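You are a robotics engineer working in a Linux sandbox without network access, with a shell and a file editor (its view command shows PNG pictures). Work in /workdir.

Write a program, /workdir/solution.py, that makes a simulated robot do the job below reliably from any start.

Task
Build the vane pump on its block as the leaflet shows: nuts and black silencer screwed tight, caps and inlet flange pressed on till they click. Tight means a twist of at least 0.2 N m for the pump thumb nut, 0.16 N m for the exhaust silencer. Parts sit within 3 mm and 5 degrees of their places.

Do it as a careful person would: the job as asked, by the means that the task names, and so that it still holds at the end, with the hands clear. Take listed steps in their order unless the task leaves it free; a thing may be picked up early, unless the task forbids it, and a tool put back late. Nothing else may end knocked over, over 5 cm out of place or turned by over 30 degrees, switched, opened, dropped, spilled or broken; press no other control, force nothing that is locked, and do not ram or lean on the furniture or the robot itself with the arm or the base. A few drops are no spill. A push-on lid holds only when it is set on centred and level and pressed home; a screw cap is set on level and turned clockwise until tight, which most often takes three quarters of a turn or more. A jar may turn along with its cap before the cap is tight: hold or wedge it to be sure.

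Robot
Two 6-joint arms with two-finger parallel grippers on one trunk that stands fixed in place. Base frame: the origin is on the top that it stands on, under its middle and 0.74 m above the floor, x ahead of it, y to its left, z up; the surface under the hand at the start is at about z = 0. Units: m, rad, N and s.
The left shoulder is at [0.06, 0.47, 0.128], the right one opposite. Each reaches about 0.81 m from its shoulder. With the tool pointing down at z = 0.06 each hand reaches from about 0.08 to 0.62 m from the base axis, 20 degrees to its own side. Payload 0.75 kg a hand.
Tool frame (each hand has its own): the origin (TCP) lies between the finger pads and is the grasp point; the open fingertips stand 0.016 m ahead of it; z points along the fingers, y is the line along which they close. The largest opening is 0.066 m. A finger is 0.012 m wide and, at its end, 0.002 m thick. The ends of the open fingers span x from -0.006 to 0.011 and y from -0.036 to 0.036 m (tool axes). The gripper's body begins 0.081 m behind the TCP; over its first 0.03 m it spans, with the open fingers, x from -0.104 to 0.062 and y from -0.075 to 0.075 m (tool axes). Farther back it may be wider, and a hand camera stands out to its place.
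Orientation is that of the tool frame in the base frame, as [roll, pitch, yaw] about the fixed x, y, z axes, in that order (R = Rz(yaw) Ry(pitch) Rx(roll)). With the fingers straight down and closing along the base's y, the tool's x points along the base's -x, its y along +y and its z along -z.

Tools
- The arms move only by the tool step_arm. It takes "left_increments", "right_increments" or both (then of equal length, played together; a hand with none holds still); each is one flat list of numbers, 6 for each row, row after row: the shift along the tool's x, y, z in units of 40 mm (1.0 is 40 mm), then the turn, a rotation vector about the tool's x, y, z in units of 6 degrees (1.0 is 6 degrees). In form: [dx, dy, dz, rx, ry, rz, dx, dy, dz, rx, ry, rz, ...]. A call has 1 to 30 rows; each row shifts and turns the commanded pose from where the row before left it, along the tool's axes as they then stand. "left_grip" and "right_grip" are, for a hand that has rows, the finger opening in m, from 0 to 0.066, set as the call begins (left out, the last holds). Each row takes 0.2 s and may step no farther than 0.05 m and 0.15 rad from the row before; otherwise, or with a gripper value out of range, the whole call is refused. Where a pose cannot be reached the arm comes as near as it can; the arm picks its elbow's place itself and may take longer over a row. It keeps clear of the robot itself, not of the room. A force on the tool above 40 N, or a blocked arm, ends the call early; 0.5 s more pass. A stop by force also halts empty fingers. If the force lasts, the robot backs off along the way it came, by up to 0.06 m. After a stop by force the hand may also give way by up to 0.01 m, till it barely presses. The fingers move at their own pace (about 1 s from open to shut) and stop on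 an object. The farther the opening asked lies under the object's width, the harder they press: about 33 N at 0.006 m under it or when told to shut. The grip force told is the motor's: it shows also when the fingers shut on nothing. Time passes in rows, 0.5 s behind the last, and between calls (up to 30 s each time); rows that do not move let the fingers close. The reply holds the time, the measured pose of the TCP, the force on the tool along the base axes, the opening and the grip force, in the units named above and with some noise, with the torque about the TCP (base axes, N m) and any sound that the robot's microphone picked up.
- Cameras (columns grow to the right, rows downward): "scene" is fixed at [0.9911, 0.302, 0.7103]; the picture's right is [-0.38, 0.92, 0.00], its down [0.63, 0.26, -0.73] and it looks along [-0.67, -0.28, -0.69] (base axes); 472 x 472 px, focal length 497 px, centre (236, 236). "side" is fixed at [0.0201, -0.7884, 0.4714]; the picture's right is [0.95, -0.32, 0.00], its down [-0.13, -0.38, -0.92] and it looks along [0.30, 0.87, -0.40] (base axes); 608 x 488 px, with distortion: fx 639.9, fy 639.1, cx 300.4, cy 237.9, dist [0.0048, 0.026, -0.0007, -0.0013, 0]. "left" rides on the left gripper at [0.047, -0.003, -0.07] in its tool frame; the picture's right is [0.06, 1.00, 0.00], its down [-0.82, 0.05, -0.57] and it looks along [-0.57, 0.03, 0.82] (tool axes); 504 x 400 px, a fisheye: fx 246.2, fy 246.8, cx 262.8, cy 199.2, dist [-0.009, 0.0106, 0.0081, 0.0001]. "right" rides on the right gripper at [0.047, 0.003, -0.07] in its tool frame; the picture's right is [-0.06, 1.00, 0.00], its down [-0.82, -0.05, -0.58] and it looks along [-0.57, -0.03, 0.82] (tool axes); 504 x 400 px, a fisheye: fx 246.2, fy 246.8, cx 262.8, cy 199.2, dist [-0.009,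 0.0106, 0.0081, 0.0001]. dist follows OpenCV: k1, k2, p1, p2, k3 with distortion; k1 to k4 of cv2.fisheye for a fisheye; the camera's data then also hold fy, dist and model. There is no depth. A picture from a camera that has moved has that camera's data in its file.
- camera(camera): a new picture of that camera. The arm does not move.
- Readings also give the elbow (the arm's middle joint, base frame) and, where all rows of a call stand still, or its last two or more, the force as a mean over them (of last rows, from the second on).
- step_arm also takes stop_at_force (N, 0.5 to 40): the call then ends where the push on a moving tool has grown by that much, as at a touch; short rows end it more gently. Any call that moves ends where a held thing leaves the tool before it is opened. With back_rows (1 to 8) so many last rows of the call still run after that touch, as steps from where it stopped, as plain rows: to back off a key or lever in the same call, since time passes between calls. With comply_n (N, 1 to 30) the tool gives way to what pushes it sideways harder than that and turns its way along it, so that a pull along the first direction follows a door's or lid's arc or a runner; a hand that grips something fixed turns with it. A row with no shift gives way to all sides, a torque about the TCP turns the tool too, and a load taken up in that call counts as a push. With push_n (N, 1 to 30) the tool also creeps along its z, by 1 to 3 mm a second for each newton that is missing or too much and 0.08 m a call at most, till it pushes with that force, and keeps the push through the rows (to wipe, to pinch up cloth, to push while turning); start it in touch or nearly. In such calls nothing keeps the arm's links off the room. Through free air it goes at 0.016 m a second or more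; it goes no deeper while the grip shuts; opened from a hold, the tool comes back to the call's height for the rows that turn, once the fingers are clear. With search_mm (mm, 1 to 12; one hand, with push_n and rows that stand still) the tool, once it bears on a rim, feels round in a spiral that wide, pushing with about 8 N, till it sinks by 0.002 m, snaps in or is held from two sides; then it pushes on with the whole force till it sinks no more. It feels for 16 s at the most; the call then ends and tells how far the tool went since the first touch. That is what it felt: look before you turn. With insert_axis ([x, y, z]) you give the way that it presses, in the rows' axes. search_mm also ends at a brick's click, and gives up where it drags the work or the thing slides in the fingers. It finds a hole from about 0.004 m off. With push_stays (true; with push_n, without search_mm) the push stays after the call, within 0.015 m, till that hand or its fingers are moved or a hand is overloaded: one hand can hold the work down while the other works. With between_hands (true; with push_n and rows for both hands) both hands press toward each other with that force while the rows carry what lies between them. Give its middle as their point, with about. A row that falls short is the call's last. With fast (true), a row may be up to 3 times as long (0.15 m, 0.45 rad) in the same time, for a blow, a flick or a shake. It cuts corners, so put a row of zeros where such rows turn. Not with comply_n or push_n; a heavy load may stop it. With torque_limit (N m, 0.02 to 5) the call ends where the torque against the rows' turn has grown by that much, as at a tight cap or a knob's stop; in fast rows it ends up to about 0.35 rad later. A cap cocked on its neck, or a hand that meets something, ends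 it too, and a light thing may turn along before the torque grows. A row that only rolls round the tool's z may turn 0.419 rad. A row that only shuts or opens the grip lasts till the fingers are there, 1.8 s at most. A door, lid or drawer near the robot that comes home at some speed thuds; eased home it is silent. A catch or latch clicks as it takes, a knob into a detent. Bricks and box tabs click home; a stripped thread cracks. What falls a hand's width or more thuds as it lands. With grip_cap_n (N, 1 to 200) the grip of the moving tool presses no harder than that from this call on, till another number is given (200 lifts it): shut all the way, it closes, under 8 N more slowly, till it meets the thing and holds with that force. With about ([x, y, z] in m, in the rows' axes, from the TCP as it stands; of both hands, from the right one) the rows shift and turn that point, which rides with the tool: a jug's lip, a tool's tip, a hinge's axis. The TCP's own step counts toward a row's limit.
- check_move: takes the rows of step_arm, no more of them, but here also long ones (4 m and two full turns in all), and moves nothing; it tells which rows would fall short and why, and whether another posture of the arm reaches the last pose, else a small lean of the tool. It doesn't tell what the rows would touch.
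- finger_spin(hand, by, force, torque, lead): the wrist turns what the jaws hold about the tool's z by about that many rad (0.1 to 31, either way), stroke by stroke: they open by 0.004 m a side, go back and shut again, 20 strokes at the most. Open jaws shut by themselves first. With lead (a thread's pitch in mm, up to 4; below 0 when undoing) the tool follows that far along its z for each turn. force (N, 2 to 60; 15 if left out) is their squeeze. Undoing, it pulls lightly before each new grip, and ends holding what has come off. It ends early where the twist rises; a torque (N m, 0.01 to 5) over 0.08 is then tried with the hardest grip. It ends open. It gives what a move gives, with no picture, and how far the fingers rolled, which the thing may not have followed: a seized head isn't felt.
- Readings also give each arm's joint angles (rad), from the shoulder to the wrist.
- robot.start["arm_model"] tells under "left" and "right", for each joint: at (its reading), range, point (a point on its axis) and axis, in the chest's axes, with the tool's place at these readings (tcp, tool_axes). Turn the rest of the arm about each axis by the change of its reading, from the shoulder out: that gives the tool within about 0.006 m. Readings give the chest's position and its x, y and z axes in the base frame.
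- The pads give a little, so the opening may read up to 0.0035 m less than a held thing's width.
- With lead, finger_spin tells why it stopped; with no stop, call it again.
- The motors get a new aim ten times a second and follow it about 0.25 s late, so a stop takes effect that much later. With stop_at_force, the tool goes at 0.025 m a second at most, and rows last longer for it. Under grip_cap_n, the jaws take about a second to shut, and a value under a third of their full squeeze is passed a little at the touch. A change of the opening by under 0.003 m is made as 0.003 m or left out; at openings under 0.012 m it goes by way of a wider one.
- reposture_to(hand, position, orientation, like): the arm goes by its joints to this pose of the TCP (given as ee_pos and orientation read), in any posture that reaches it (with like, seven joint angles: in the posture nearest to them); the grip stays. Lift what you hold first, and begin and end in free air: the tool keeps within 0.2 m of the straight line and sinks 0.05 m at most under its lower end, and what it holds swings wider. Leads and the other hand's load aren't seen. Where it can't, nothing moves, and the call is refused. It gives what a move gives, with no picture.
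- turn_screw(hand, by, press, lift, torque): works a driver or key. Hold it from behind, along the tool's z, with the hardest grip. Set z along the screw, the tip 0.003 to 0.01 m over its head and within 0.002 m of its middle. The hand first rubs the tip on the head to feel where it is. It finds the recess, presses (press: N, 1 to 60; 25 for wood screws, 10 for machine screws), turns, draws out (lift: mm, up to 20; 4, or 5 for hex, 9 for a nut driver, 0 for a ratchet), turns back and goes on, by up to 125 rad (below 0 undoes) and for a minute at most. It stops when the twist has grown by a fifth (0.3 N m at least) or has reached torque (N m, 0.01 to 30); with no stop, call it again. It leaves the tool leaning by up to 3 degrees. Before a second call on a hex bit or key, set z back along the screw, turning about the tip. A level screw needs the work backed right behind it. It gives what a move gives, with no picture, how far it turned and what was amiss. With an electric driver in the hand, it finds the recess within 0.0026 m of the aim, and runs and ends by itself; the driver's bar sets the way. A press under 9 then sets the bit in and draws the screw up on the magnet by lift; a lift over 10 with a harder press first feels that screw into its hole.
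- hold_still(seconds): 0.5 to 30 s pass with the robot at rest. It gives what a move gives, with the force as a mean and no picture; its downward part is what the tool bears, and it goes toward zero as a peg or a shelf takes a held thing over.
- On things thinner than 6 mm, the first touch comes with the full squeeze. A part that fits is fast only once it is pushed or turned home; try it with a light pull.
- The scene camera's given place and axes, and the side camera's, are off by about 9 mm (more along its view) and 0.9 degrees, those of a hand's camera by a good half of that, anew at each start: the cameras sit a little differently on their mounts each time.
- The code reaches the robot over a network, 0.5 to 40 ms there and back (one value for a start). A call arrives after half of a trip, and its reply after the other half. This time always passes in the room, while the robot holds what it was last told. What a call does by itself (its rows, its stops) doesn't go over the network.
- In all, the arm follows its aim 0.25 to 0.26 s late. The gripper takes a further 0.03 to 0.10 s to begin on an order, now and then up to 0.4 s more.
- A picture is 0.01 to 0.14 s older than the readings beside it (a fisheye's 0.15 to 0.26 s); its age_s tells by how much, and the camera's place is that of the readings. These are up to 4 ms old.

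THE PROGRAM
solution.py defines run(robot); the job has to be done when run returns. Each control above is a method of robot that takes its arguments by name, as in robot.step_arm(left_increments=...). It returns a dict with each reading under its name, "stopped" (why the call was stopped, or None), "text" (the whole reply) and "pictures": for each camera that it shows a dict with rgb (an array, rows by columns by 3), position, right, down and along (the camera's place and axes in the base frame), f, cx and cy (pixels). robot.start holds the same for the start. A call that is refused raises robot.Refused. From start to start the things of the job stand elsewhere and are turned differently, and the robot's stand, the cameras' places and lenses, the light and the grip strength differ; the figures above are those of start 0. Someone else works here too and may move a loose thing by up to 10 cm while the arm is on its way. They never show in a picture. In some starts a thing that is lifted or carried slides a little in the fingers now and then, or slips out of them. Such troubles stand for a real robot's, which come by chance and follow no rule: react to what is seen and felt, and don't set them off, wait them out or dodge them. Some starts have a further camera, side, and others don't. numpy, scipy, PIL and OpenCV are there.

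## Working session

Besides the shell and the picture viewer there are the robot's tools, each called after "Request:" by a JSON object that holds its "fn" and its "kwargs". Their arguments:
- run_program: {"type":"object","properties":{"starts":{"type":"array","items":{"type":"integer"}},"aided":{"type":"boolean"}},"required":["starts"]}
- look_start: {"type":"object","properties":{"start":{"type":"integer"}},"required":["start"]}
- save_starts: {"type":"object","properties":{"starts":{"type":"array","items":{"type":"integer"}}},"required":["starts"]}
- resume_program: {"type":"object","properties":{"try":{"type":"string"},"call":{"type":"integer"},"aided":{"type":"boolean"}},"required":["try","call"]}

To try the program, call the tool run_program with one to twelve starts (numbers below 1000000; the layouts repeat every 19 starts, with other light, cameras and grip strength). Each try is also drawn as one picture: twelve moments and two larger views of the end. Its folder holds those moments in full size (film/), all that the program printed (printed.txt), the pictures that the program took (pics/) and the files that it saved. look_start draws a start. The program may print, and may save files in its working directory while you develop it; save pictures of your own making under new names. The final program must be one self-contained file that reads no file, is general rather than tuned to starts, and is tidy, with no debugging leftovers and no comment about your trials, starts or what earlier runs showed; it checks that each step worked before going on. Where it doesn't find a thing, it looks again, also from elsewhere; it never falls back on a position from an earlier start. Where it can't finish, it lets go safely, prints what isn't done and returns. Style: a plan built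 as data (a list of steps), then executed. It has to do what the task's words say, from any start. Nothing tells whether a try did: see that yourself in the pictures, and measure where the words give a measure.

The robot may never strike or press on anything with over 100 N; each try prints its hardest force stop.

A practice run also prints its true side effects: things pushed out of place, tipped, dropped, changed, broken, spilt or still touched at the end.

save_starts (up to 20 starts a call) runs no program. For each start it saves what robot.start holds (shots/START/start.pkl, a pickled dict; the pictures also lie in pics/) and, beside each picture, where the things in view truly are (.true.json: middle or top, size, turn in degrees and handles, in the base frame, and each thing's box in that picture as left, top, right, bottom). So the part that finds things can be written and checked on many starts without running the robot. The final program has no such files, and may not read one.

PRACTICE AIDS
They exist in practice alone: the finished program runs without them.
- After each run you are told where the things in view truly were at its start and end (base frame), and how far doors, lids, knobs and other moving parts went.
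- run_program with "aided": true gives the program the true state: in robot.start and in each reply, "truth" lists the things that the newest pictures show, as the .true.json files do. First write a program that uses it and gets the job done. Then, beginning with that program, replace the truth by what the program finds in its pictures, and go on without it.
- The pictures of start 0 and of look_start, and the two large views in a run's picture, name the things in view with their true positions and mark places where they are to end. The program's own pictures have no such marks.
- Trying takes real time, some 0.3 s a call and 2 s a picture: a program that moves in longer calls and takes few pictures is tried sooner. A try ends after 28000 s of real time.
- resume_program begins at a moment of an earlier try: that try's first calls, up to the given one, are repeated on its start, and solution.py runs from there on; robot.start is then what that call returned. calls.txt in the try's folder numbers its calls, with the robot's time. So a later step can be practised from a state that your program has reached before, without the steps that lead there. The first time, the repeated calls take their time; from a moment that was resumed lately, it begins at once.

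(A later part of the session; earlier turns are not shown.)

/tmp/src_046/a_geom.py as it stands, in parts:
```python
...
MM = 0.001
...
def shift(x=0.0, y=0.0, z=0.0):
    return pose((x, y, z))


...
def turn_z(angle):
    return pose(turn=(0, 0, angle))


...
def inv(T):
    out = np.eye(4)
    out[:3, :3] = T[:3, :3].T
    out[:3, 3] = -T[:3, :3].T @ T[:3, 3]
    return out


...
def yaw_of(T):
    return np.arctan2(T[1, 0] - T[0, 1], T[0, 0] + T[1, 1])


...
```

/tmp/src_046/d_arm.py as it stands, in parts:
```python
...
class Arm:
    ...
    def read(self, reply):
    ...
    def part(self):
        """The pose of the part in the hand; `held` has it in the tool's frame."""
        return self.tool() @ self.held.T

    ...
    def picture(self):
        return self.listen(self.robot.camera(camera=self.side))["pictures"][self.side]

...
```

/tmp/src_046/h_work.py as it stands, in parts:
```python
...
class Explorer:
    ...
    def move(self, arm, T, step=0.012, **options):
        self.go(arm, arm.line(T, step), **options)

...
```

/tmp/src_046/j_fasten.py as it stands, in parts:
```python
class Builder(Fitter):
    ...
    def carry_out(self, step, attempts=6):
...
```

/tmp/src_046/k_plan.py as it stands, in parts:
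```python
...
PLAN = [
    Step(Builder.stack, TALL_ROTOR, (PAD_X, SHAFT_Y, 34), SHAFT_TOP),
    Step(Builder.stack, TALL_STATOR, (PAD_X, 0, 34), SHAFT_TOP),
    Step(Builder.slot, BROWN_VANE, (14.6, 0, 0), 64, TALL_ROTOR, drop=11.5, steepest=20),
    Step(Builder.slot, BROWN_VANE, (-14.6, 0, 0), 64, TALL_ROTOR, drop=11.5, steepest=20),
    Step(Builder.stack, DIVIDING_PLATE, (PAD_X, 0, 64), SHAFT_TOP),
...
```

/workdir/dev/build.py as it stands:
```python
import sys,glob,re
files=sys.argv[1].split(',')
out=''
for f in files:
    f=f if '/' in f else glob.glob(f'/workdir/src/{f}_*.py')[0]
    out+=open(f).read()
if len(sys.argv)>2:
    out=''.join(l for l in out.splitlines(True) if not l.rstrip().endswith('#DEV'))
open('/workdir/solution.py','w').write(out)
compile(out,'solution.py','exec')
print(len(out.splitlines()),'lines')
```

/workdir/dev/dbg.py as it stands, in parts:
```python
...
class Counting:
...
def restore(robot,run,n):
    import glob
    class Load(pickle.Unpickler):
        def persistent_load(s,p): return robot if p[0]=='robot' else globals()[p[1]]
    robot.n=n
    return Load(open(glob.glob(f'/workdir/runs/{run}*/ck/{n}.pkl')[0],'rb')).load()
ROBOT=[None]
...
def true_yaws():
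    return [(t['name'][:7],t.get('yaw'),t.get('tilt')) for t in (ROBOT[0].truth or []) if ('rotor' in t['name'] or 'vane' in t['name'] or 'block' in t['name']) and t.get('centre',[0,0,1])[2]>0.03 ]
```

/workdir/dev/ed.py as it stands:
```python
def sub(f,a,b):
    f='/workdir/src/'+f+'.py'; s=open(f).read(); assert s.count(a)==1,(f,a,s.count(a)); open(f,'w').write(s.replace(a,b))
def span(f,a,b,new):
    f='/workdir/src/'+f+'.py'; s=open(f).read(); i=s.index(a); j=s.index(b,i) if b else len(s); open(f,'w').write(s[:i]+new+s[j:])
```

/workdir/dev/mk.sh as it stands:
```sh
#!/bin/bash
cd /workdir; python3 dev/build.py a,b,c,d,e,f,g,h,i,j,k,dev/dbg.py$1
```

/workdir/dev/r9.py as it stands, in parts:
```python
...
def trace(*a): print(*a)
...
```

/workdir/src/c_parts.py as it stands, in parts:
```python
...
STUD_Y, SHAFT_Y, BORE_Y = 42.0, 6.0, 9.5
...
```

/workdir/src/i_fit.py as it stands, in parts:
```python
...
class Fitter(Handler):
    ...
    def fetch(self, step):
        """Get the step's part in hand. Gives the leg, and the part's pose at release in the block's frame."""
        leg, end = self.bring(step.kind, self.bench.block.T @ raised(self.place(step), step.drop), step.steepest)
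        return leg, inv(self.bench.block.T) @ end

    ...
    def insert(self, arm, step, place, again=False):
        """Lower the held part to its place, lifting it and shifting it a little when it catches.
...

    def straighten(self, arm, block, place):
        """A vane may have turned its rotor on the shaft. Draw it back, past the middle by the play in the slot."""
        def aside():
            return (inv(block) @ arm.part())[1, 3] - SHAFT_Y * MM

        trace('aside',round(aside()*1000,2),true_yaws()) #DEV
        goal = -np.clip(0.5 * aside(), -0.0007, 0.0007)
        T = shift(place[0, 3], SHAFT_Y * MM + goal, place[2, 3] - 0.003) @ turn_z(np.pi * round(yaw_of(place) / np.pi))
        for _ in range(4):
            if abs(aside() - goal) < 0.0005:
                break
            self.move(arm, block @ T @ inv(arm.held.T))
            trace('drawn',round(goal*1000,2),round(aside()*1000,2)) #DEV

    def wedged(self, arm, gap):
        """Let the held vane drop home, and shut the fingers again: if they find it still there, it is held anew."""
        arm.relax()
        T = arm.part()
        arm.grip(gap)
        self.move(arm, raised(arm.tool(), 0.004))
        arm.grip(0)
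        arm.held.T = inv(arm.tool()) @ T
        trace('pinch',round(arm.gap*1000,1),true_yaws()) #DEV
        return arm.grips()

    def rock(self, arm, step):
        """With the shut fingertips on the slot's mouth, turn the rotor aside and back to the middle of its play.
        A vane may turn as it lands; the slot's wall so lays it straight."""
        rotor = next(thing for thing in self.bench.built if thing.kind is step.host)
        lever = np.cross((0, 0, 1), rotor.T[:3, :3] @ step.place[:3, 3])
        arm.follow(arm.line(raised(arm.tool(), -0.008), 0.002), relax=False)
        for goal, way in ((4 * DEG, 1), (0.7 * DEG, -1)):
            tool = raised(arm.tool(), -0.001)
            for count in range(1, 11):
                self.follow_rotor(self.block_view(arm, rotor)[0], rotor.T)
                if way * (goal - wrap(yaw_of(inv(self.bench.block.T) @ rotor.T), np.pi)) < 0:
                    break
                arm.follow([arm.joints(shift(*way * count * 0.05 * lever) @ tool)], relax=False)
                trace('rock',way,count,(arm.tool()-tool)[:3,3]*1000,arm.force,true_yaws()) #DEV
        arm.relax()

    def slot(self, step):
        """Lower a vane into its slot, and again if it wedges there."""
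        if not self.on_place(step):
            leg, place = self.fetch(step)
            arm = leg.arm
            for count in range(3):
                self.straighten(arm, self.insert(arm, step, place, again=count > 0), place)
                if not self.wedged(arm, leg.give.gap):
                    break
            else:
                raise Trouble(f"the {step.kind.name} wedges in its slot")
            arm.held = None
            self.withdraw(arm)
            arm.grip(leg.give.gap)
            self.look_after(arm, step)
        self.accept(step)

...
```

```bash
cd /workdir; cp -r src /tmp/src_050; python3 - <<'E'
exec(open('dev/ed.py').read())
span('i_fit','    def rock(self','    def slot(self','')
E
cat > dev/z7.py <<'E'

def run(robot):
    robot=ROBOT[0]=Counting(robot)
    RUN,N,K=[x for x in [('047_start256',190,3),('047_start257',404,8),('047_start255',455,8)] if True][CASE]
    F=restore(robot,RUN,N); step=PLAN[K]
    for a in F.arms: a.read(robot.start)
    leg,place=F.fetch(step); arm=leg.arm
    block=F.insert(arm,step,place)
    def aside(): return (inv(block) @ arm.part())[1, 3] - SHAFT_Y * MM
    def tell(tag):
        arm.picture(); print(tag,round(aside()*1000,2),[(n[:1]+n[-1],int((y+180)%180-90)) for n,y,_ in true_yaws() if n in (('tall ro','brown v') if K==3 else ('short r','black v'))],np.round(arm.force))
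    def draw(goal,tol=0.0005):
        T = shift(place[0, 3], SHAFT_Y * MM + goal, place[2, 3] - 0.003) @ turn_z(np.pi * round(yaw_of(place) / np.pi))
        for _ in range(4):
            if abs(aside() - goal) < tol: break
            F.move(arm, block @ T @ inv(arm.held.T))
        tell(f'  goal {goal*1000:.1f}')
    tell('start')
    for s in (1,-1,1,-1,1,1):
        draw(s*0.0016); draw(-s*0.0005)
    F.wedged(arm,leg.give.gap); tell('end')
CASE=0
E
dev/mk.sh ,dev/z7.py
```

```text
2258 lines
```

Request:
{"fn": "resume_program", "kwargs": {"try": "047_start256", "call": 190, "aided": true}}

```text
start 256: the program ran to its end; ended at 531 s after 78 calls; force stops 0; side effects: none; picture: runs/051_start256/film.png
truly, at the start (base frame, m): tall rotor middle [0.389, 0.095, 0.015], turned -93.0 degrees; tall stator middle [0.241, 0.212, 0.015], turned 32.0 degrees; dividing plate middle [0.417, 0.247, 0.005], turned 95.0 degrees; short rotor middle [0.223, -0.197, 0.01], turned 82.0 degrees; short stator middle [0.3, -0.416, 0.01], turned -158.0 degrees; end plate middle [0.273, -0.304, 0.006], turned 29.0 degrees; brown vane middle [0.24, 0.004, 0.019], turned -90.0 degrees; brown vane middle [0.24, -0.032, 0.019], turned -90.0 degrees; black vane middle [0.24, -0.068, 0.014], turned -90.0 degrees; black vane middle [0.24, -0.104, 0.014], turned -90.0 degrees; pump thumb nut middle [0.422, -0.183, 0.009], turned 63.0 degrees; pump thumb nut middle [0.556, -0.37, 0.009], turned 178.0 degrees; shaft cap middle [0.166, -0.066, 0.009], turned 111.0 degrees; inlet flange middle [0.465, 0.09, 0.015], turned -138.0 degrees; ballast cap middle [0.083, -0.013, 0.009], turned -153.0 degrees; exhaust silencer middle [0.503, -0.033, 0.016],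 turned -155.0 degrees
truly, at the end (base frame, m): tall rotor middle [0.39, -0.044, 0.049], turned -91.0 degrees; tall stator middle [0.39, -0.05, 0.049], turned -90.0 degrees; dividing plate middle [0.417, 0.247, 0.005], turned 95.0 degrees; short rotor middle [0.223, -0.197, 0.01], turned 82.0 degrees; short stator middle [0.3, -0.416, 0.01], turned -158.0 degrees; end plate middle [0.273, -0.304, 0.006], turned 29.0 degrees; brown vane middle [0.375, -0.043, 0.049], turned 90.0 degrees; brown vane middle [0.404, -0.044, 0.049], turned -88.0 degrees; black vane middle [0.24, -0.068, 0.014], turned -90.0 degrees; black vane middle [0.24, -0.104, 0.014], turned -90.0 degrees; pump thumb nut middle [0.422, -0.183, 0.009], turned 63.0 degrees; pump thumb nut middle [0.556, -0.37, 0.009], turned 178.0 degrees; shaft cap middle [0.166, -0.066, 0.009], turned 111.0 degrees; inlet flange middle [0.465, 0.09, 0.015], turned -138.0 degrees; ballast cap middle [0.083, -0.013, 0.009], turned -153.0 degrees; exhaust silencer middle [0.503, -0.033, 0.016], turned -155.0 degrees
start -0.91 [('to', 2), ('bv', 1), ('bv', 6)] [ 3.  5. 12.]
  goal 1.6 1.22 [('to', -2), ('bv', -1), ('bv', 4)] [-5. -8. -4.]
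  goal -0.5 0.42 [('to', -1), ('bv', 0), ('bv', 3)] [-2. -4. -4.]
  goal -1.6 -1.2 [('to', 1), ('bv', 0), ('bv', 3)] [-2. -4. -2.]
  goal 0.5 0.5 [('to', -1), ('bv', 0), ('bv', 3)] [-4. -7. -4.]
  goal 1.6 1.01 [('to', -1), ('bv', -1), ('bv', 3)] [4. 6. 2.]
  goal -0.5 0.96 [('to', -1), ('bv', 0), ('bv', 3)] [7. 9. 4.]
  goal -1.6 -1.26 [('to', 1), ('bv', 0), ('bv', 3)] [-5. -8. -3.]
  goal 0.5 0.92 [('to', 0), ('bv', 0), ('bv', 2)] [-2. -4. -2.]
  goal 1.6 1.22 [('to', -1), ('bv', -1), ('bv', 2)] [-1. -3. -0.]
  goal -0.5 1.05 [('to', -1), ('bv', 0), ('bv', 2)] [ 6. 10.  4.]
  goal 1.6 1.12 [('to', -1), ('bv', -1), ('bv', 2)] [-2. -4. -1.]
  goal -0.5 0.69 [('to', -1), ('bv', 0), ('bv', 2)] [-3. -6. -5.]
end 1.03 [('to', -1), ('bv', 0), ('bv', 2)] [5. 6. 1.]
```

```bash
cd /workdir; sed -i 's/^CASE=0/CASE=1/' dev/z7.py; dev/mk.sh ,dev/z7.py
```

```text
2258 lines
```

Request:
{"fn": "resume_program", "kwargs": {"try": "047_start257", "call": 404, "aided": true}}

```text
start 257: the program ran to its end; ended at 898 s after 69 calls; force stops 0; side effects: none; picture: runs/052_start257/film.png
truly, at the start (base frame, m): tall rotor middle [0.518, 0.284, 0.015], turned 57.0 degrees; tall stator middle [0.156, 0.145, 0.015], turned 119.0 degrees; dividing plate middle [0.31, 0.18, 0.005], turned -36.0 degrees; short rotor middle [0.102, -0.282, 0.01], turned -114.0 degrees; short stator middle [0.227, -0.384, 0.01], turned 93.0 degrees; end plate middle [0.42, -0.317, 0.006], turned -118.0 degrees; brown vane middle [0.19, -0.046, 0.019], turned -90.0 degrees; brown vane middle [0.19, -0.082, 0.019], turned -90.0 degrees; black vane middle [0.19, -0.118, 0.014], turned -90.0 degrees; black vane middle [0.19, -0.154, 0.014], turned -90.0 degrees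; pump thumb nut middle [0.339, -0.481, 0.009], turned 49.0 degrees; pump thumb nut middle [0.436, -0.193, 0.009], turned -150.0 degrees; shaft cap middle [0.447, -0.028, 0.009], turned 155.0 degrees; inlet flange middle [0.26, 0.077, 0.015], turned 90.0 degrees; ballast cap middle [0.441, -0.093, 0.009], turned 150.0 degrees; exhaust silencer middle [0.266, 0.046, 0.016], turned 100.0 degrees
truly, at the end (base frame, m): tall rotor middle [0.34, -0.094, 0.049], turned 90.0 degrees; tall stator middle [0.34, -0.1, 0.049], turned -89.0 degrees; dividing plate middle [0.34, -0.101, 0.069], turned -90.0 degrees; short rotor middle [0.34, -0.095, 0.084], turned -89.0 degrees; short stator middle [0.34, -0.1, 0.084], turned -90.0 degrees; end plate middle [0.42, -0.317, 0.006], turned -118.0 degrees; brown vane middle [0.325, -0.094, 0.049], turned 90.0 degrees; brown vane middle [0.355, -0.095, 0.049], turned -91.0 degrees; black vane middle [0.354, -0.094, 0.084], turned -87.0 degrees; black vane middle [0.325, -0.095, 0.084], turned 94.0 degrees; pump thumb nut middle [0.339, -0.481, 0.009], turned 49.0 degrees; pump thumb nut middle [0.436, -0.193, 0.009], turned -150.0 degrees; shaft cap middle [0.447, -0.028, 0.009], turned 155.0 degrees; inlet flange middle [0.26, 0.077, 0.015], turned 90.0 degrees; ballast cap middle [0.441, -0.093, 0.009], turned 150.0 degrees; exhaust silencer middle [0.266, 0.046, 0.016], turned 100.0 degrees
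start -1.19 [('sr', 3), ('bv', 5), ('bv', 3)] [ 3.  5. 12.]
  goal 1.6 1.11 [('sr', -1), ('bv', 4), ('bv', 0)] [-2. -0. -3.]
  goal -0.5 -0.89 [('sr', 1), ('bv', 3), ('bv', 0)] [-5. -6. -4.]
  goal -1.6 -1.22 [('sr', 5), ('bv', 4), ('bv', 0)] [-5. -5. -5.]
  goal 0.5 0.44 [('sr', 1), ('bv', 4), ('bv', 0)] [-1.  0. -1.]
  goal 1.6 1.2 [('sr', -1), ('bv', 4), ('bv', 0)] [-0.  0. -1.]
  goal -0.5 -0.19 [('sr', 1), ('bv', 4), ('bv', 0)] [-2. -2. -1.]
  goal -1.6 -1.41 [('sr', 4), ('bv', 4), ('bv', 0)] [-1.  0. -2.]
  goal 0.5 0.57 [('sr', 0), ('bv', 3), ('bv', 0)] [1. 3. 1.]
  goal 1.6 1.19 [('sr', 0), ('bv', 3), ('bv', 0)] [ 1.  2. -1.]
  goal -0.5 -0.64 [('sr', 2), ('bv', 3), ('bv', 0)] [-6. -7. -5.]
  goal 1.6 1.29 [('sr', -1), ('bv', 3), ('bv', 0)] [-5. -6. -4.]
  goal -0.5 -0.75 [('sr', 1), ('bv', 3), ('bv', 0)] [-1. -1. -2.]
end -0.85 [('sr', 1), ('bv', 3), ('bv', 4)] [4. 9. 4.]
```

```bash
cd /workdir; python3 - <<'E'
exec(open('dev/ed.py').read())
span('i_fit','    def straighten(self','    def wedged(self','''    def straighten(self, arm, block, place):
        """A vane turns its rotor on the shaft. Draw it back, past the middle by the play in the slot. The second
        vane first turns the rotor to and fro, as the first one may have landed askew."""
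        def aside():
            return (inv(block) @ arm.part())[1, 3] - SHAFT_Y * MM

        def draw(goal):
            T = shift(place[0, 3], SHAFT_Y * MM + goal, place[2, 3] - 0.003)
            T = block @ T @ turn_z(np.pi * round(yaw_of(place) / np.pi)) @ inv(arm.held.T)
            for _ in range(3):
                if abs(aside() - goal) > 0.0005:
                    self.move(arm, T)
                    trace('drawn',round(goal*1000,2),round(aside()*1000,2)) #DEV

        trace('aside',round(aside()*1000,2),true_yaws()) #DEV
        if any(thing.kind is arm.held.kind for thing in self.bench.built):
            draw(0.002)
            draw(-0.002)
        draw(-np.clip(0.5 * aside(), -0.0007, 0.0007))

''')
E
cat > dev/z7.py <<'E'

def run(robot):
    robot=ROBOT[0]=Counting(robot)
    RUN,N,K=[('047_start256',190,3),('047_start257',404,8),('047_start255',455,8)][CASE]
    F=restore(robot,RUN,N); step=PLAN[K]
    for a in F.arms: a.read(robot.start)
    F.carry_out(step); print(true_yaws())
CASE=1
E
dev/mk.sh ,dev/z7.py
```

```text
2250 lines
```

Request:
{"fn": "resume_program", "kwargs": {"try": "047_start257", "call": 404, "aided": true}}

```text
start 257: the program ran to its end; ended at 891 s after 57 calls; force stops 0; side effects: none; picture: runs/053_start257/film.png
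truly, at the start (base frame, m): tall rotor middle [0.518, 0.284, 0.015], turned 57.0 degrees; tall stator middle [0.156, 0.145, 0.015], turned 119.0 degrees; dividing plate middle [0.31, 0.18, 0.005], turned -36.0 degrees; short rotor middle [0.102, -0.282, 0.01], turned -114.0 degrees; short stator middle [0.227, -0.384, 0.01], turned 93.0 degrees; end plate middle [0.42, -0.317, 0.006], turned -118.0 degrees; brown vane middle [0.19, -0.046, 0.019], turned -90.0 degrees; brown vane middle [0.19, -0.082, 0.019], turned -90.0 degrees; black vane middle [0.19, -0.118, 0.014], turned -90.0 degrees; black vane middle [0.19, -0.154, 0.014], turned -90.0 degrees; pump thumb nut middle [0.339, -0.481, 0.009], turned 49.0 degrees; pump thumb nut middle [0.436, -0.193, 0.009], turned -150.0 degrees; shaft cap middle [0.447, -0.028, 0.009], turned 155.0 degrees; inlet flange middle [0.26, 0.077, 0.015], turned 90.0 degrees; ballast cap middle [0.441, -0.093, 0.009], turned 150.0 degrees; exhaust silencer middle [0.266, 0.046, 0.016], turned 100.0 degrees
truly, at the end (base frame, m): tall stator middle [0.34, -0.1, 0.049], turned -89.0 degrees; dividing plate middle [0.34, -0.101, 0.069], turned -90.0 degrees; short rotor middle [0.34, -0.094, 0.084], turned -90.0 degrees; short stator middle [0.339, -0.1, 0.084], turned -90.0 degrees; end plate middle [0.42, -0.317, 0.006], turned -118.0 degrees; black vane middle [0.354, -0.094, 0.084], turned -89.0 degrees; black vane middle [0.326, -0.093, 0.084], turned 90.0 degrees; pump thumb nut middle [0.339, -0.481, 0.009], turned 49.0 degrees; pump thumb nut middle [0.436, -0.193, 0.009], turned -150.0 degrees; shaft cap middle [0.447, -0.028, 0.009], turned 155.0 degrees; inlet flange middle [0.26, 0.077, 0.015], turned 90.0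 degrees; ballast cap middle [0.441, -0.093, 0.009], turned 150.0 degrees; exhaust silencer middle [0.266, 0.046, 0.016], turned 100.0 degrees; pump leaflet middle [0.616, -0.137, 0.133], turned -87.0 degrees
[('short r', -90.0, 0), ('black v', -89.0, 0), ('black v', 90.0, 0)]
```

```bash
cd /workdir; grep -E "aside|drawn|pinch" runs/053*/trace.txt | cut -c1-200; sed -i 's/^CASE=1/CASE=0/' dev/z7.py; dev/mk.sh ,dev/z7.py
```

```text
[448] aside -1.17 [('short r', -87.0, 0), ('black v', -85.0, 0), ('black v', 93.0, 2)]
[449] drawn 2.0 1.72
[450] drawn -2.0 -0.73
[451] drawn -2.0 -1.15
[452] drawn -2.0 -1.56
[453] drawn 0.7 1.15
[457] pinch 0.0 [('short r', -90.0, 0), ('black v', -89.0, 0), ('black v', 90.0, 0)]
2250 lines
```

Request:
{"fn": "resume_program", "kwargs": {"try": "047_start256", "call": 190, "aided": true}}

```text
start 256: the program ran to its end; ended at 505 s after 45 calls; force stops 0; side effects: none; picture: runs/054_start256/film.png
truly, at the start (base frame, m): tall rotor middle [0.389, 0.095, 0.015], turned -93.0 degrees; tall stator middle [0.241, 0.212, 0.015], turned 32.0 degrees; dividing plate middle [0.417, 0.247, 0.005], turned 95.0 degrees; short rotor middle [0.223, -0.197, 0.01], turned 82.0 degrees; short stator middle [0.3, -0.416, 0.01], turned -158.0 degrees; end plate middle [0.273, -0.304, 0.006], turned 29.0 degrees; brown vane middle [0.24, 0.004, 0.019], turned -90.0 degrees; brown vane middle [0.24, -0.032, 0.019], turned -90.0 degrees; black vane middle [0.24, -0.068, 0.014], turned -90.0 degrees; black vane middle [0.24, -0.104, 0.014], turned -90.0 degrees; pump thumb nut middle [0.422, -0.183, 0.009], turned 63.0 degrees; pump thumb nut middle [0.556, -0.37, 0.009], turned 178.0 degrees; shaft cap middle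 [0.166, -0.066, 0.009], turned 111.0 degrees; inlet flange middle [0.465, 0.09, 0.015], turned -138.0 degrees; ballast cap middle [0.083, -0.013, 0.009], turned -153.0 degrees; exhaust silencer middle [0.503, -0.033, 0.016], turned -155.0 degrees
truly, at the end (base frame, m): tall rotor middle [0.39, -0.044, 0.049], turned -90.0 degrees; tall stator middle [0.39, -0.05, 0.049], turned -90.0 degrees; dividing plate middle [0.417, 0.247, 0.005], turned 95.0 degrees; short rotor middle [0.223, -0.197, 0.01], turned 82.0 degrees; short stator middle [0.3, -0.416, 0.01], turned -158.0 degrees; end plate middle [0.273, -0.304, 0.006], turned 29.0 degrees; brown vane middle [0.376, -0.044, 0.049], turned 88.0 degrees; brown vane middle [0.404, -0.044, 0.049], turned -87.0 degrees; black vane middle [0.24, -0.068, 0.014], turned -90.0 degrees; black vane middle [0.24, -0.104, 0.014], turned -90.0 degrees; pump thumb nut middle [0.422, -0.183, 0.009], turned 63.0 degrees; pump thumb nut middle [0.556, -0.37, 0.009], turned 178.0 degrees; shaft cap middle [0.166, -0.066, 0.009], turned 111.0 degrees; inlet flange middle [0.465, 0.09, 0.015], turned -138.0 degrees; ballast cap middle [0.083, -0.013, 0.009], turned -153.0 degrees; exhaust silencer middle [0.503, -0.033, 0.016], turned -155.0 degrees
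[('tall ro', -90.0, 0), ('brown v', 88.0, 0), ('brown v', -87.0, 0)]
```

```bash
cd /workdir; grep -E "aside|drawn|pinch" runs/054*/trace.txt | cut -c1-200; cat src/j_fasten.py
```

```text
[216] aside 0.79 [('tall ro', -89.0, 0), ('brown v', 91.0, 1), ('brown v', -84.0, 0)]
[217] drawn 2.0 1.31
[218] drawn 2.0 1.38
[219] drawn 2.0 1.45
[220] drawn -2.0 -0.98
[221] drawn -2.0 -0.9
[222] drawn -2.0 -1.11
[223] drawn 0.56 0.83
[227] pinch 0.0 [('tall ro', -90.0, 0), ('brown v', 88.0, 0), ('brown v', -87.0, 0)]


class Builder(Fitter):
    """Screws and presses parts on, and carries out the steps of the plan."""
    NOTCH = 7.5 * DEG
    WRIST_FRICTION = 0.07

    def arc(self, arm, kind, tool, axis, but=None):
        """The ends of the turn about the axis, a quarter at most, that the hand has room and reach for."""
        def possible(notches):
            T = swung(tool, axis, notches * self.NOTCH)
            return (strain(arm, T) < 2 and arm.joints(T)[2] > min(arm.joints(tool)[2] - 0.1, 0.8)
                    and self.router.room(T, kind.grips[0].openings[0], but) > 0.003)

        free = set(filter(possible, range(-20, 21)))
        spans = [(first, len(list(takewhile(free.__contains__, range(first - 1, first - 13, -1))))) for first in free]
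        first, span = max(spans, key=lambda pair: pair[1] - 0.2 * abs(pair[0] - pair[1] / 2), default=(0, 0))
        return first * self.NOTCH, (first - span) * self.NOTCH

    def swing(self, arm, tool, axis, to, **options):
        """Turn the hand about the axis to this angle, the faster the less the wrist has to go round."""
        turn = np.clip(0.0045 / (0.0033 + HAND * np.sin(slant(tool))), 0.07, 0.25)
        now = yaw_of(arm.tool() @ inv(tool))
        angles = np.linspace(now, to, int(abs(to - now) / (0.9 * turn)) + 2)[1:]
        arm.follow([arm.joints(swung(tool, axis, angle)) for angle in angles], turn=turn, **options)

    def start_thread(self, step):
        """Set the part on its thread and turn it till it stays down under a light pull."""
        leg, place = self.fetch(step)
        arm = leg.arm
        end = self.bench.block.T @ place
        first, last = self.arc(arm, step.kind, end @ inv(arm.held.T), end[:3, 3])
        trace('arc',first/DEG,last/DEG) #DEV
        for nudge in NUDGES[:8]:
            aim = shift(*nudge) @ place
            end = self.insert(arm, step, swung(aim, aim[:3, 3], first)) @ aim
            self.swing(arm, raised(end, -0.005) @ inv(arm.held.T), end[:3, 3], last, relax=False)
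            arm.follow(arm.line(raised(arm.tool(), 0.008), 0.003), relax=False)
            height = (inv(self.sight(arm)) @ arm.part())[2, 3]
            trace('pulled',round((height-step.entry)*1000,1),arm.force) #DEV
            if height < step.entry + 0.0025:
                self.release(leg, step)
                return
        raise Trouble(f"the {step.kind.name} doesn't catch on its thread")

    def stroke(self, arm, step, tool, axis, first, last):
        """Grip the part and turn it from the first angle to the last. Gives the torque it resists with."""
        self.swing(arm, tool, axis, first)
        self.settle(arm, swung(tool, axis, first), 0.002, 2)
        arm.grip(0, grip_cap_n=step.squeeze)
        trace('shut',arm.gap,arm.squeeze,(arm.tool()-swung(tool,axis,first))[:3,3]*1000) #DEV
        torque, grip = 0, step.kind.grips[0]
        if arm.gap > grip.width - 0.004:
            self.swing(arm, raised(tool, -0.003), axis, last, relax=False)
            torque = -arm.torque if arm.gap > grip.width - 0.004 else 0
            trace('turned',round(-arm.torque,3),arm.force,arm.gap,(arm.tool()-swung(tool,axis,last))[:3,3]*1000) #DEV
            arm.relax()
        arm.grip(grip.openings[0], grip_cap_n=200)
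        return torque

    def tighten(self, step, part):
        """Turn the part, stroke by stroke, till it is down and has twice resisted with the step's torque. As the
        pads slip over the knurls the torque rises and falls, so the last strokes end at different angles."""
        place = self.place(step)
        seat = self.bench.block.T @ place
        options = [(arm, grasp, *self.arc(arm, step.kind, grasp.tool, seat[:3, 3], part))
                   for (arm, _), grasp in self.router.options(part, seat, step.kind.grips, step.steepest).items()]
        if not options:
            raise Trouble(f"no hand can turn the {step.kind.name}")
        arm, grasp, first, last = min(options, key=lambda way: way[1].cost + 1 / (0.01 + way[2] - way[3]))
        trace('tighten',arm.side,round(slant(grasp.tool)/DEG),first/DEG,last/DEG) #DEV
        self.travel(arm, in_reach(arm, raised(swung(grasp.tool, seat[:3, 3], first), 0.035)), grasp.grip.openings[0])
        heights, firm = [], 0
        while firm < 2 and (len(heights) < 4 or heights[-1] < heights[-4] - 0.0005):
            view, block = self.block_view(arm, part)
            fit = self.locate(view, Thing(step.kind, at_height(seat, part.T[2, 3])), 0.0006)
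            trace('height',round(fit.score,2),round(fit.share,2),twist(inv(seat)@fit.T)*SC,note('height',fit.seen,[(fit.shape,fit.T)])) #DEV
            part.T = fit.T if fit.score > 0.4 else part.T
            heights.append(part.T[2, 3] - seat[2, 3])
            end = raised(block @ place, heights[-1])
            tool = end @ inv(seat) @ grasp.tool
            if len(heights) == 1:
                self.move(arm, swung(tool, end[:3, 3], first), 0.006)
            for short in range(4):
                if firm < 2:
                    stop = last + short * self.NOTCH * (heights[-1] < 0.002) * (first - last > 0.7)
                    firm += self.stroke(arm, step, tool, end[:3, 3], first, stop) > step.torque + self.WRIST_FRICTION
        self.withdraw(arm)
        part.T = (self.inspect(arm, step) or part).T
        return firm == 2

    def screw(self, step):
        """Start the part on its thread, run it down and tighten it."""
        if not self.on_place(step, step.drop + 0.003):
            self.start_thread(step)
        part = self.on_place(step, step.drop + 0.003)
        if not part or not self.tighten(step, part):
            raise Trouble(f"the {step.kind.name} doesn't get tight")
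        self.accept(step)

    def press(self, step):
        """Set the part on, and push on its top with the fingertips, a little harder each time, till it clicks."""
        leg, place = self.fetch(step)
        arm, arm.sounds = leg.arm, ""
        end = self.insert(arm, step, place) @ raised(place, -step.drop)
        tool = end @ inv(arm.held.T)
        self.let_go(arm, leg.give.gap)
        arm.grip(leg.give.grip.width - 0.011)
        tool = tips_on(apply(end, (0, 0, step.kind.height)), tool)
        self.settle(arm, raised(tool, step.drop + 0.004), 0.001, 2)
        for depth in np.arange(0, 0.021, 0.004):
            if arm.clicked() or not arm.follow(arm.line(raised(tool, -depth), 0.003), relax=False):
                break
            trace('pressed',depth,arm.sounds,arm.force,(arm.tool()-tool)[:3,3]*1000) #DEV
        arm.relax()
        self.withdraw(arm)
        arm.grip(FULL_GAP)
        self.look_after(arm, step)
        if not arm.clicked():
            raise Trouble(f"the {step.kind.name} didn't click")
        self.accept(step, step.drop + 0.003)

    def recover(self, step):
        """After trouble: have both hands empty and in free air, and know where the part is."""
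        self.router.barred = [bar for bar in self.router.barred if bar[-1] < np.inf]
        for arm in self.arms:
            if arm.held and arm.grips():
                self.shelve(arm)
            elif arm.held:
                lost, near, arm.held = arm.held, arm.part()[:3, 3], None
                arm.grip(lost.grip.openings[1])
                self.rise(arm)
                seat = self.bench.block.T @ self.place(step)
                if lost.kind is step.kind and norm((near - seat[:3, 3])[:2]) < 0.03:
                    self.look_after(arm, step)
                else:
                    self.seek(lost.kind, near)
            self.rise(arm)

    def carry_out(self, step, attempts=6):
        for attempt in range(attempts):
            try:
                if attempt:
                    self.recover(step)
                return step.action(self, step)
            except (Trouble, self.robot.Refused) as trouble:
                print(f"{step}: {trouble}")
                trace('TROUBLE',trouble) #DEV
        raise Trouble(f"{step} failed {attempts} times")

    def finish(self):
        """Leave nothing in the hands, and take them clear of the work."""
        for arm in self.arms:
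            with suppress(Trouble, self.robot.Refused):
                if arm.held and arm.grips():
                    self.shelve(arm)
            with suppress(Trouble, self.robot.Refused):
                self.park(arm)
```

```bash
cd /workdir; cp -r src /tmp/src_054; python3 dev/build.py a,b,c,d,e,f,g,h,i,j,k strip; awk 'length>120' solution.py | wc -l; grep -n -E "trace|note\(|DEV|truth|open\(" solution.py; python3 -m pyflakes solution.py 2>&1 | head; python3 - <<'E'
import ast,collections
src=open('/workdir/solution.py').read(); t=ast.parse(src)
used=collections.Counter()
for n in ast.walk(t):
    if isinstance(n,ast.Name) and isinstance(n.ctx,ast.Load): used[n.id]+=1
    if isinstance(n,ast.Attribute) and isinstance(n.ctx,ast.Load): used[n.attr]+=1
defs=set()
for n in ast.walk(t):
    if isinstance(n,(ast.FunctionDef,ast.ClassDef)): defs.add(n.name)
    if isinstance(n,ast.Name) and isinstance(n.ctx,ast.Store): defs.add(n.id)
    if isinstance(n,ast.Attribute) and isinstance(n.ctx,ast.Store): defs.add(n.attr)
    if isinstance(n,ast.alias): defs.add(n.asname or n.name)
    if isinstance(n,ast.arg): defs.add(n.arg)
print([d for d in defs if not used[d]])
E
sed -n 1,440p solution.py
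```

```text
2155 lines
0
python3.13: No module named pyflakes
['__str__', 'run', '_', '__init__']
"""Builds the vane pump on its block, with two arms and their hand cameras.

The program looks over the table, calibrates the arms on the block, finds the parts by their edges
and colours, and carries out the steps of PLAN (at the end of this file). After each step it looks
whether the part sits in its place; if not, it finds the part again and repeats the step.
"""
import copy
from collections import namedtuple
from contextlib import suppress
from functools import lru_cache
from itertools import islice, product, takewhile
from operator import itemgetter

import cv2
import numpy as np
from scipy import fft
from scipy.ndimage import gaussian_filter, maximum_filter
from scipy.spatial import ConvexHull
from scipy.spatial.transform import Rotation

MM = 0.001
DEG = np.pi / 180
FULL_GAP = 0.066


# ---------------------------------------------------------------- poses (4 x 4 matrices)

def pose(position=(0, 0, 0), turn=(0, 0, 0)):
    """The pose with this position and rotation vector."""
    T = np.eye(4)
    T[:3, :3] = cv2.Rodrigues(np.array(turn, float))[0]
    T[:3, 3] = position
    return T


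def shift(x=0.0, y=0.0, z=0.0):
    return pose((x, y, z))


def turn_x(angle):
    return pose(turn=(angle, 0, 0))


def turn_y(angle):
    return pose(turn=(0, angle, 0))


def turn_z(angle):
    return pose(turn=(0, 0, angle))


def about_z(angle):
    c, s = np.cos(angle), np.sin(angle)
    return np.array([[c, -s, 0], [s, c, 0], [0, 0, 1]])


def about_y(angle):
    c, s = np.cos(angle), np.sin(angle)
    return np.array([[c, 0, s], [0, 1, 0], [-s, 0, c]])


def inv(T):
    out = np.eye(4)
    out[:3, :3] = T[:3, :3].T
    out[:3, 3] = -T[:3, :3].T @ T[:3, 3]
    return out


def apply(T, points):
    return np.asarray(points, float) @ T[:3, :3].T + T[:3, 3]


def adjoint(T):
    """The matrix that takes twists in the frame T to the frame that T is given in."""
    x, y, z = T[:3, 3]
    out = np.zeros((6, 6))
    out[:3, :3] = out[3:, 3:] = T[:3, :3]
    out[:3, 3:] = np.array([[0, -z, y], [z, 0, -x], [-y, x, 0]]) @ T[:3, :3]
    return out


def twist(T):
    """Position and rotation vector of a pose, as six numbers."""
    return np.r_[T[:3, 3], Rotation.from_matrix(T[:3, :3]).as_rotvec()]


def yaw_of(T):
    return np.arctan2(T[1, 0] - T[0, 1], T[0, 0] + T[1, 1])


def wrap(angle, period=2 * np.pi):
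    return (angle + period / 2) % period - period / 2


def norm(v):
    return np.linalg.norm(v, axis=-1)


def unit(v):
    return v / (norm(v)[..., None] + 1e-12)


def turn_between(a, b):
    """The smallest rotation vector that takes direction a to direction b."""
    axis = np.cross(a, b)
    return unit(axis) * np.arctan2(norm(axis), np.dot(a, b))


# ---------------------------------------------------------------- shapes

def rounded(hx, hy, radii=0.0, at=(0, 0), step=1.5):
    """Points and outward normals round a rectangle with rounded corners (all in mm)."""
    radii = np.broadcast_to(radii, 4)
    signs = np.array([(1, 1), (-1, 1), (-1, -1), (1, -1)])
    centres = signs * ([hx, hy] - radii[:, None])
    rows = []
    for k in range(4):
        count = int(round(radii[k] * np.pi / 2 / min(step, 0.4 * radii[k] + 1e-9)))
        for a in (k + (np.arange(count) + 0.5) / max(count, 1)) * np.pi / 2:
            n = np.array([np.cos(a), np.sin(a)])
            rows.append(np.r_[centres[k] + radii[k] * n, n])
        n = np.array([np.cos((k + 1) * np.pi / 2), np.sin((k + 1) * np.pi / 2)])
        a, b = centres[k] + radii[k] * n, centres[(k + 1) % 4] + radii[(k + 1) % 4] * n
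        count = int(round(norm(b - a) / step))
        rows += [np.r_[a + (b - a) * (i + 0.5) / count, n] for i in range(count)]
    return (np.array(rows) + [*at, 0, 0]) * [MM, MM, 1, 1]


def circle(radius, at=(0, 0), step=1.5):
    return rounded(radius, radius, radius, at, step)


def flatted(radius, half_x, at=(0, 0)):
    """A circle with two flats at x = +-half_x (mm)."""
    rows = circle(radius, step=0.8)
    flat = np.abs(rows[:, 0]) > half_x * MM
    side = np.sign(rows[flat, 0])
    rows[flat, 0], rows[flat, 2], rows[flat, 3] = side * half_x * MM, side, 0
    return rows + [at[0] * MM, at[1] * MM, 0, 0]


class Prism:
    """A convex outline drawn up from z0 to z1 (mm). `edges` names those that show in a
    picture: t(op rim), b(ottom rim), s(ides' silhouette); h makes it a hole's mouth."""
    DIRECTIONS = np.array([(np.cos(a), np.sin(a)) for a in np.arange(24) * np.pi / 12])

    def __init__(self, outline, z0, z1, edges="tbs", weight=1.0):
        self.outline, self.z0, self.z1 = outline, z0 * MM, z1 * MM
        self.edges, self.weight = edges, weight
        self.support = (outline[:, :2] @ self.DIRECTIONS.T).max(0)
        self.solid = "h" not in edges and z1 > z0
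        self.levels = np.linspace(self.z0, self.z1, max(int((z1 - z0) / 1.5), 1) + 2)[1:-1]

    def lines(self, eye):
        """Runs of edge points, each with its tangents, that face an eye at this place."""
        xy, n = self.outline[:, :2], self.outline[:, 2:]
        facing = ((eye[:2] - xy) * n).sum(1)
        tangents = np.c_[-n[:, 1], n[:, 0], np.zeros(len(n))]
        runs = []
        for name, z, open_to_eye in (("t", self.z1, eye[2] > self.z1), ("b", self.z0, eye[2] < self.z0)):
            if name in self.edges:
                seen = np.full(len(xy), open_to_eye) | ((facing > 0) & self.solid)
                runs.append((np.c_[xy, np.full(len(xy), z)], tangents, seen))
        if "s" in self.edges:
            before = np.roll(facing, 1)
            for i in (np.argmax((before > 0) & (facing <= 0)), np.argmax((before < 0) & (facing > 0))):
                corner = self.corner(i, facing)
                count = len(self.levels)
                runs.append((np.c_[np.tile(corner, (count, 1)), self.levels], np.tile([0., 0, 1], (count, 1)),
                             np.full(count, facing.max() > 0)))
        return runs

    def corner(self, i, facing):
        """Where the outline turns away from the eye, between its points i - 1 and i."""
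        a, b = self.outline[i - 1], self.outline[i]
        if a[2:] @ b[2:] < 0.7:
            return np.linalg.solve([a[2:], b[2:]], [a[:2] @ a[2:], b[:2] @ b[2:]])
        share = np.clip(facing[i - 1] / (facing[i - 1] - facing[i] + 1e-12), 0, 1)
        return a[:2] + (b[:2] - a[:2]) * share

    def placed(self, T):
        """This prism, standing upright on another, at T."""
        R = about_z(yaw_of(T))[:2, :2]
        outline = np.c_[self.outline[:, :2] @ R.T + T[:2, 3], self.outline[:, 2:] @ R.T]
        return Prism(outline, (self.z0 + T[2, 3]) / MM, (self.z1 + T[2, 3]) / MM, self.edges.replace("b", ""))

    def planes(self):
        normals = np.r_[np.c_[self.DIRECTIONS, np.zeros(24)], [[0, 0, 1], [0, 0, -1]]]
        return normals, np.r_[self.support, self.z1, -self.z0]

    def skin(self):
        """Points on the rims, and on the sides of a slim prism."""
        count = int((self.z1 - self.z0) / 0.006) + 2 if np.ptp(self.outline[:, 1]) < 0.05 else 2
        rim = self.outline[::2, :2]
        return np.concatenate([np.c_[rim, np.full(len(rim), z)] for z in np.linspace(self.z0, self.z1, count)])


class Lump:
    """The convex body round some corners (mm), with no edges to look for."""
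    solid = True

    def __init__(self, corners):
        self.hull = ConvexHull(np.asarray(corners) * MM)
        self.equations = np.unique(self.hull.equations.round(6), axis=0)

    def lines(self, eye):
        return []

    def planes(self):
        return self.equations[:, :3], -self.equations[:, 3]

    def skin(self):
        pairs = {tuple(sorted(face[[k - 1, k]])) for face in self.hull.simplices for k in range(3)}
        ends = [self.hull.points[list(pair)] for pair in pairs]
        return np.concatenate([np.linspace(a, b, int(norm(b - a) / 0.02) + 2) for a, b in ends])


class Wire:
    """A straight edge from a to b (mm)."""
    solid = False

    def __init__(self, a, b, count=16, weight=1.0):
        self.weight = weight
        self.points = (np.array(a) + np.outer((np.arange(count) + 0.5) / count, np.subtract(b, a))) * MM
        self.tangents = np.tile(unit(np.subtract(b, a)), (count, 1))

    def lines(self, eye):
        return [(self.points, self.tangents, np.full(len(self.points), True))]


class Solid:
    """A shape's convex bodies and points on them, for telling how near two things come."""
    FAR = 0.02

    def __init__(self, shape):
        normals, offsets = zip(*(prism.planes() for prism in shape if prism.solid))
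        self.normals, self.offsets = np.concatenate(normals), np.concatenate(offsets)
        self.first = np.cumsum([0] + [len(body) for body in offsets[:-1]])
        self.points = np.unique(np.concatenate([prism.skin() for prism in shape if prism.solid]), axis=0)
        self.low, self.high = self.points.min(0), self.points.max(0)
        self.middle = (self.low + self.high) / 2
        self.radius = norm(self.points - self.middle).max()

    def distance(self, points):
        near = points[((points > self.low - self.FAR) & (points < self.high + self.FAR)).all(1)]
        if not len(near):
            return self.FAR
        return min(np.maximum.reduceat(near @ self.normals.T - self.offsets, self.first, 1).min(), self.FAR)

    def apart(self, other, T):
        """The gap to another solid that stands at T in this one's frame, up to FAR."""
        middle = apply(T, other.middle)
        if norm(middle - np.clip(middle, self.low, self.high)) > other.radius + self.FAR:
            return self.FAR
        return min(self.distance(apply(T, other.points)), other.distance(apply(inv(T), self.points)))


def lowest(solid, T):
    return apply(T, solid.points)[:, 2].min()


def hidden(planes, eye, points, margin):
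    """Which points a convex body (normals, offsets), grown by the margin, hides from the eye."""
    normals, offsets = planes
    room = offsets + margin - normals @ eye
    pace = (points - eye) @ normals.T
    at = room / np.where(np.abs(pace) < 1e-12, 1e-12, pace)
    enter = np.where(pace < 0, at, 0).max(1)
    leave = np.where(pace >= 0, at, 1).min(1)
    return enter < np.minimum(leave, 1)


def moved(planes, T):
    normals = planes[0] @ T[:3, :3].T
    return normals, planes[1] + normals @ T[:3, 3]


def bodies(shape, T):
    """The convex bodies of a shape (a list of prisms) that stands at T."""
    return [moved(prism.planes(), T) for prism in shape if prism.solid]


def visible_edges(shape, eye, run_length=4):
    """Edge points of a shape with tangents, the number of the short piece each belongs to,
    weights, and whether the shape itself leaves them in view."""
    columns, pieces = [], 0
    for index, prism in enumerate(shape):
        for points, tangents, seen in prism.lines(eye):
            piece = np.arange(len(points)) * max(len(points) // run_length, 1) // len(points)
            columns.append((points, tangents, pieces + piece, np.full(len(points), prism.weight), seen,
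                            np.full(len(points), index)))
            pieces += piece[-1] + 1
    points, tangents, piece, weight, seen, owner = (np.concatenate(c) for c in zip(*columns))
    for index, prism in enumerate(shape):
        if prism.solid:
            others = np.flatnonzero(seen & (owner != index))
            seen[others] = ~hidden(prism.planes(), eye, points[others], -0.25 * MM)
    return points, tangents, piece, weight, seen


# ---------------------------------------------------------------- pictures

class View:
    """A fisheye picture, the camera's pose, and the convex bodies that stand in its way."""

    def __init__(self, picture, T):
        self.rgb, self.T = picture["rgb"], T
        self.focal = np.array([picture["f"], picture["fy"]], float)
        self.centre = np.array([picture["cx"], picture["cy"]], float)
        self.dist = np.array(picture["dist"], float)
        self.image = cv2.GaussianBlur(self.rgb.astype(np.float32), (0, 0), 0.6)
        self.screens, self.chart = [], None

    def bend(self, angle):
        a2, k = angle * angle, self.dist
        return 1 + a2 * (k[0] + a2 * (k[1] + a2 * (k[2] + a2 * k[3])))

    def project(self, points):
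        local = (points - self.T[:3, 3]) @ self.T[:3, :3]
        radius = np.hypot(local[..., 0], local[..., 1]) + 1e-12
        angle = np.arctan2(radius, local[..., 2])
        return local[..., :2] * (angle * self.bend(angle) / radius)[..., None] * self.focal + self.centre

    def rays(self, pixels):
        flat = (np.asarray(pixels, float) - self.centre) / self.focal
        radius = norm(flat) + 1e-12
        angle = radius
        for _ in range(6):
            angle = radius / self.bend(angle)
        local = np.concatenate([flat * (np.sin(angle) / radius)[..., None], np.cos(angle)[..., None]], -1)
        return local @ self.T[:3, :3].T

    def on_level(self, pixels, z):
        """Where the rays through these pixels meet the level z."""
        rays = self.rays(pixels)
        return self.T[:3, 3] + rays * ((z - self.T[2, 3]) / np.minimum(rays[..., 2], -1e-6))[..., None]

    def inside(self, pixels, border=5):
        rows, columns = self.rgb.shape[:2]
        return ((pixels > border).all(-1) & (pixels < [columns - border, rows - border]).all(-1)
                & (norm(pixels - self.centre) < 1.03 * self.focal[0]))

    def sees(self, points, margin=1.5 * MM):
        seen = self.inside(self.project(points))
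        for screen in self.screens:
            seen[seen] = ~hidden(screen, self.T[:3, 3], points[seen], margin)
        return seen

    def sample(self, pixels, image=None):
        pixels = pixels.astype(np.float32)
        return cv2.remap(self.image if image is None else image, pixels[..., 0], pixels[..., 1],
                         cv2.INTER_CUBIC, borderMode=cv2.BORDER_REPLICATE)


class Edges:
    """How strong an edge the picture has across each visible piece of a shape's edges,
    at offsets of up to `reach` pixels from where the pose T puts them."""
    STEP = 0.5
    FAINT = 0.02

    def __init__(self, view, shape, T, reach):
        points, tangents, piece, weight, seen = visible_edges(shape, apply(inv(T), view.T[:3, 3]))
        self.share = 0.0
        self.offsets = np.arange(-reach, reach + 0.01, self.STEP)
        facing = seen.sum()
        seen[seen] = view.sees(apply(T, points[seen]))
        seen &= np.bincount(piece, seen)[piece] >= np.minimum(np.bincount(piece)[piece], 3)
        self.index = np.flatnonzero(seen)
        self.count = 0
        if not seen.any():
            return
        self.share = seen.sum() / facing
        points, tangents = points[seen], tangents[seen]
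        _, first, size = np.unique(piece[seen], return_index=True, return_counts=True)
        self.count, self.first, self.size = len(first), first, size
        self.pixels = view.project(apply(T, points))
        along = view.project(apply(T, points + 0.5 * MM * tangents)) - self.pixels
        self.normals = unit(np.c_[along[:, 1], -along[:, 0]])
        length = np.add.reduceat(norm(along) * 3, first)
        self.weight = weight[seen][first] * np.minimum(length / 6, 1)
        steps = np.r_[self.offsets[0] - self.STEP, self.offsets, self.offsets[-1] + self.STEP]
        profile = self.mean(view.sample(self.pixels[:, None] + self.normals[:, None] * steps[:, None]))
        self.slope = (profile[:, 2:] - profile[:, :-2]) / (2 * self.STEP) / (profile.mean((1, 2), keepdims=True) + 30)
        grey = self.slope.mean(-1)
        self.strength = np.sqrt(grey ** 2 + 2 * ((self.slope - grey[..., None]) ** 2).mean(-1))
        nudges = np.eye(6) * 1e-5
        rates = [((view.project(apply(T, points + d[:3] + np.cross(d[3:], points))) - self.pixels)
                  * self.normals).sum(1) / 1e-5 for d in nudges]
        self.rates = self.mean(np.array(rates).T)

    def mean(self, values):
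        return np.add.reduceat(values, self.first) / self.size.reshape(-1, *[1] * (values.ndim - 1))

    def peaks(self, keep=3):
        """Offsets and credit (0 to 1) of the strongest edges across each piece."""
        s = self.strength
        left, mid, right = s[:, :-2], s[:, 1:-1], s[:, 2:]
        height = np.where((mid >= left) & (mid > right), mid, 0)
        place = self.offsets[1:-1] + self.STEP * 0.5 * (right - left) / np.maximum(2 * mid - left - right, 1e-9)
        best = np.argsort(-height, 1)[:, :keep]
        height, place = np.take_along_axis(height, best, 1), np.take_along_axis(place, best, 1)
        credit = height ** 2 / (height ** 2 + self.FAINT ** 2) * np.sqrt(height / (height[:, :1] + 1e-9))
        return np.where(height > 0, place, 0), credit


class Fit:
    """A fitted pose, the share of the visible edges that the picture bears out (score),
    their weight in all (support), the share of edges in view, and the pose's covariance."""

    def __init__(self, T, score=0.0, support=0.0, share=0.0, covariance=None):
        self.T, self.score, self.support, self.share, self.covariance = T, score, support, share, covariance


def fit_shape(views, shape, guess, spread, reaches=(6, 3, 2), start=None):
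    """Move a shape from the guessed pose onto the edges in the views. `spread` tells how far
    off the guess may be: six standard deviations along and about the shape's axes, or a covariance."""
    spread = np.asarray(spread, float)
    prior = np.diag(spread ** -2.0) if spread.ndim == 1 else np.linalg.inv(spread)
    T = guess if start is None else start
    for reach in reaches:
        found = [e for e in (Edges(view, shape, T, reach + 1) for view in views) if e.count]
        if not found:
            return Fit(T)
        rates = np.concatenate([e.rates for e in found])
        weight = np.concatenate([e.weight for e in found])
        place, credit = (np.concatenate(c) for c in zip(*(e.peaks() for e in found)))
        away, move = twist(inv(guess) @ T), np.zeros(6)
        for width in np.geomspace(0.6 * reach, max(0.2 * reach, 0.5), 8):
            match = credit * np.exp(-0.5 * ((place - (rates @ move)[:, None]) / width) ** 2)
            belief = weight[:, None] * match * credit / (match.sum(1, keepdims=True) + 0.1) / (0.4 + width) ** 2
            information = (rates.T * belief.sum(1)) @ rates + prior
            move = np.linalg.solve(information, rates.T @ (belief * place).sum(1) - prior @ away)
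        T = T @ pose(move[:3], move[3:])
    agree = (credit * np.exp(-0.5 * ((place - (rates @ move)[:, None]) / 0.6) ** 2)).max(1)
    return Fit(T, (weight * agree).sum() / weight.sum(), (weight * agree).sum(),
               max(e.share for e in found), np.linalg.inv(information))
```

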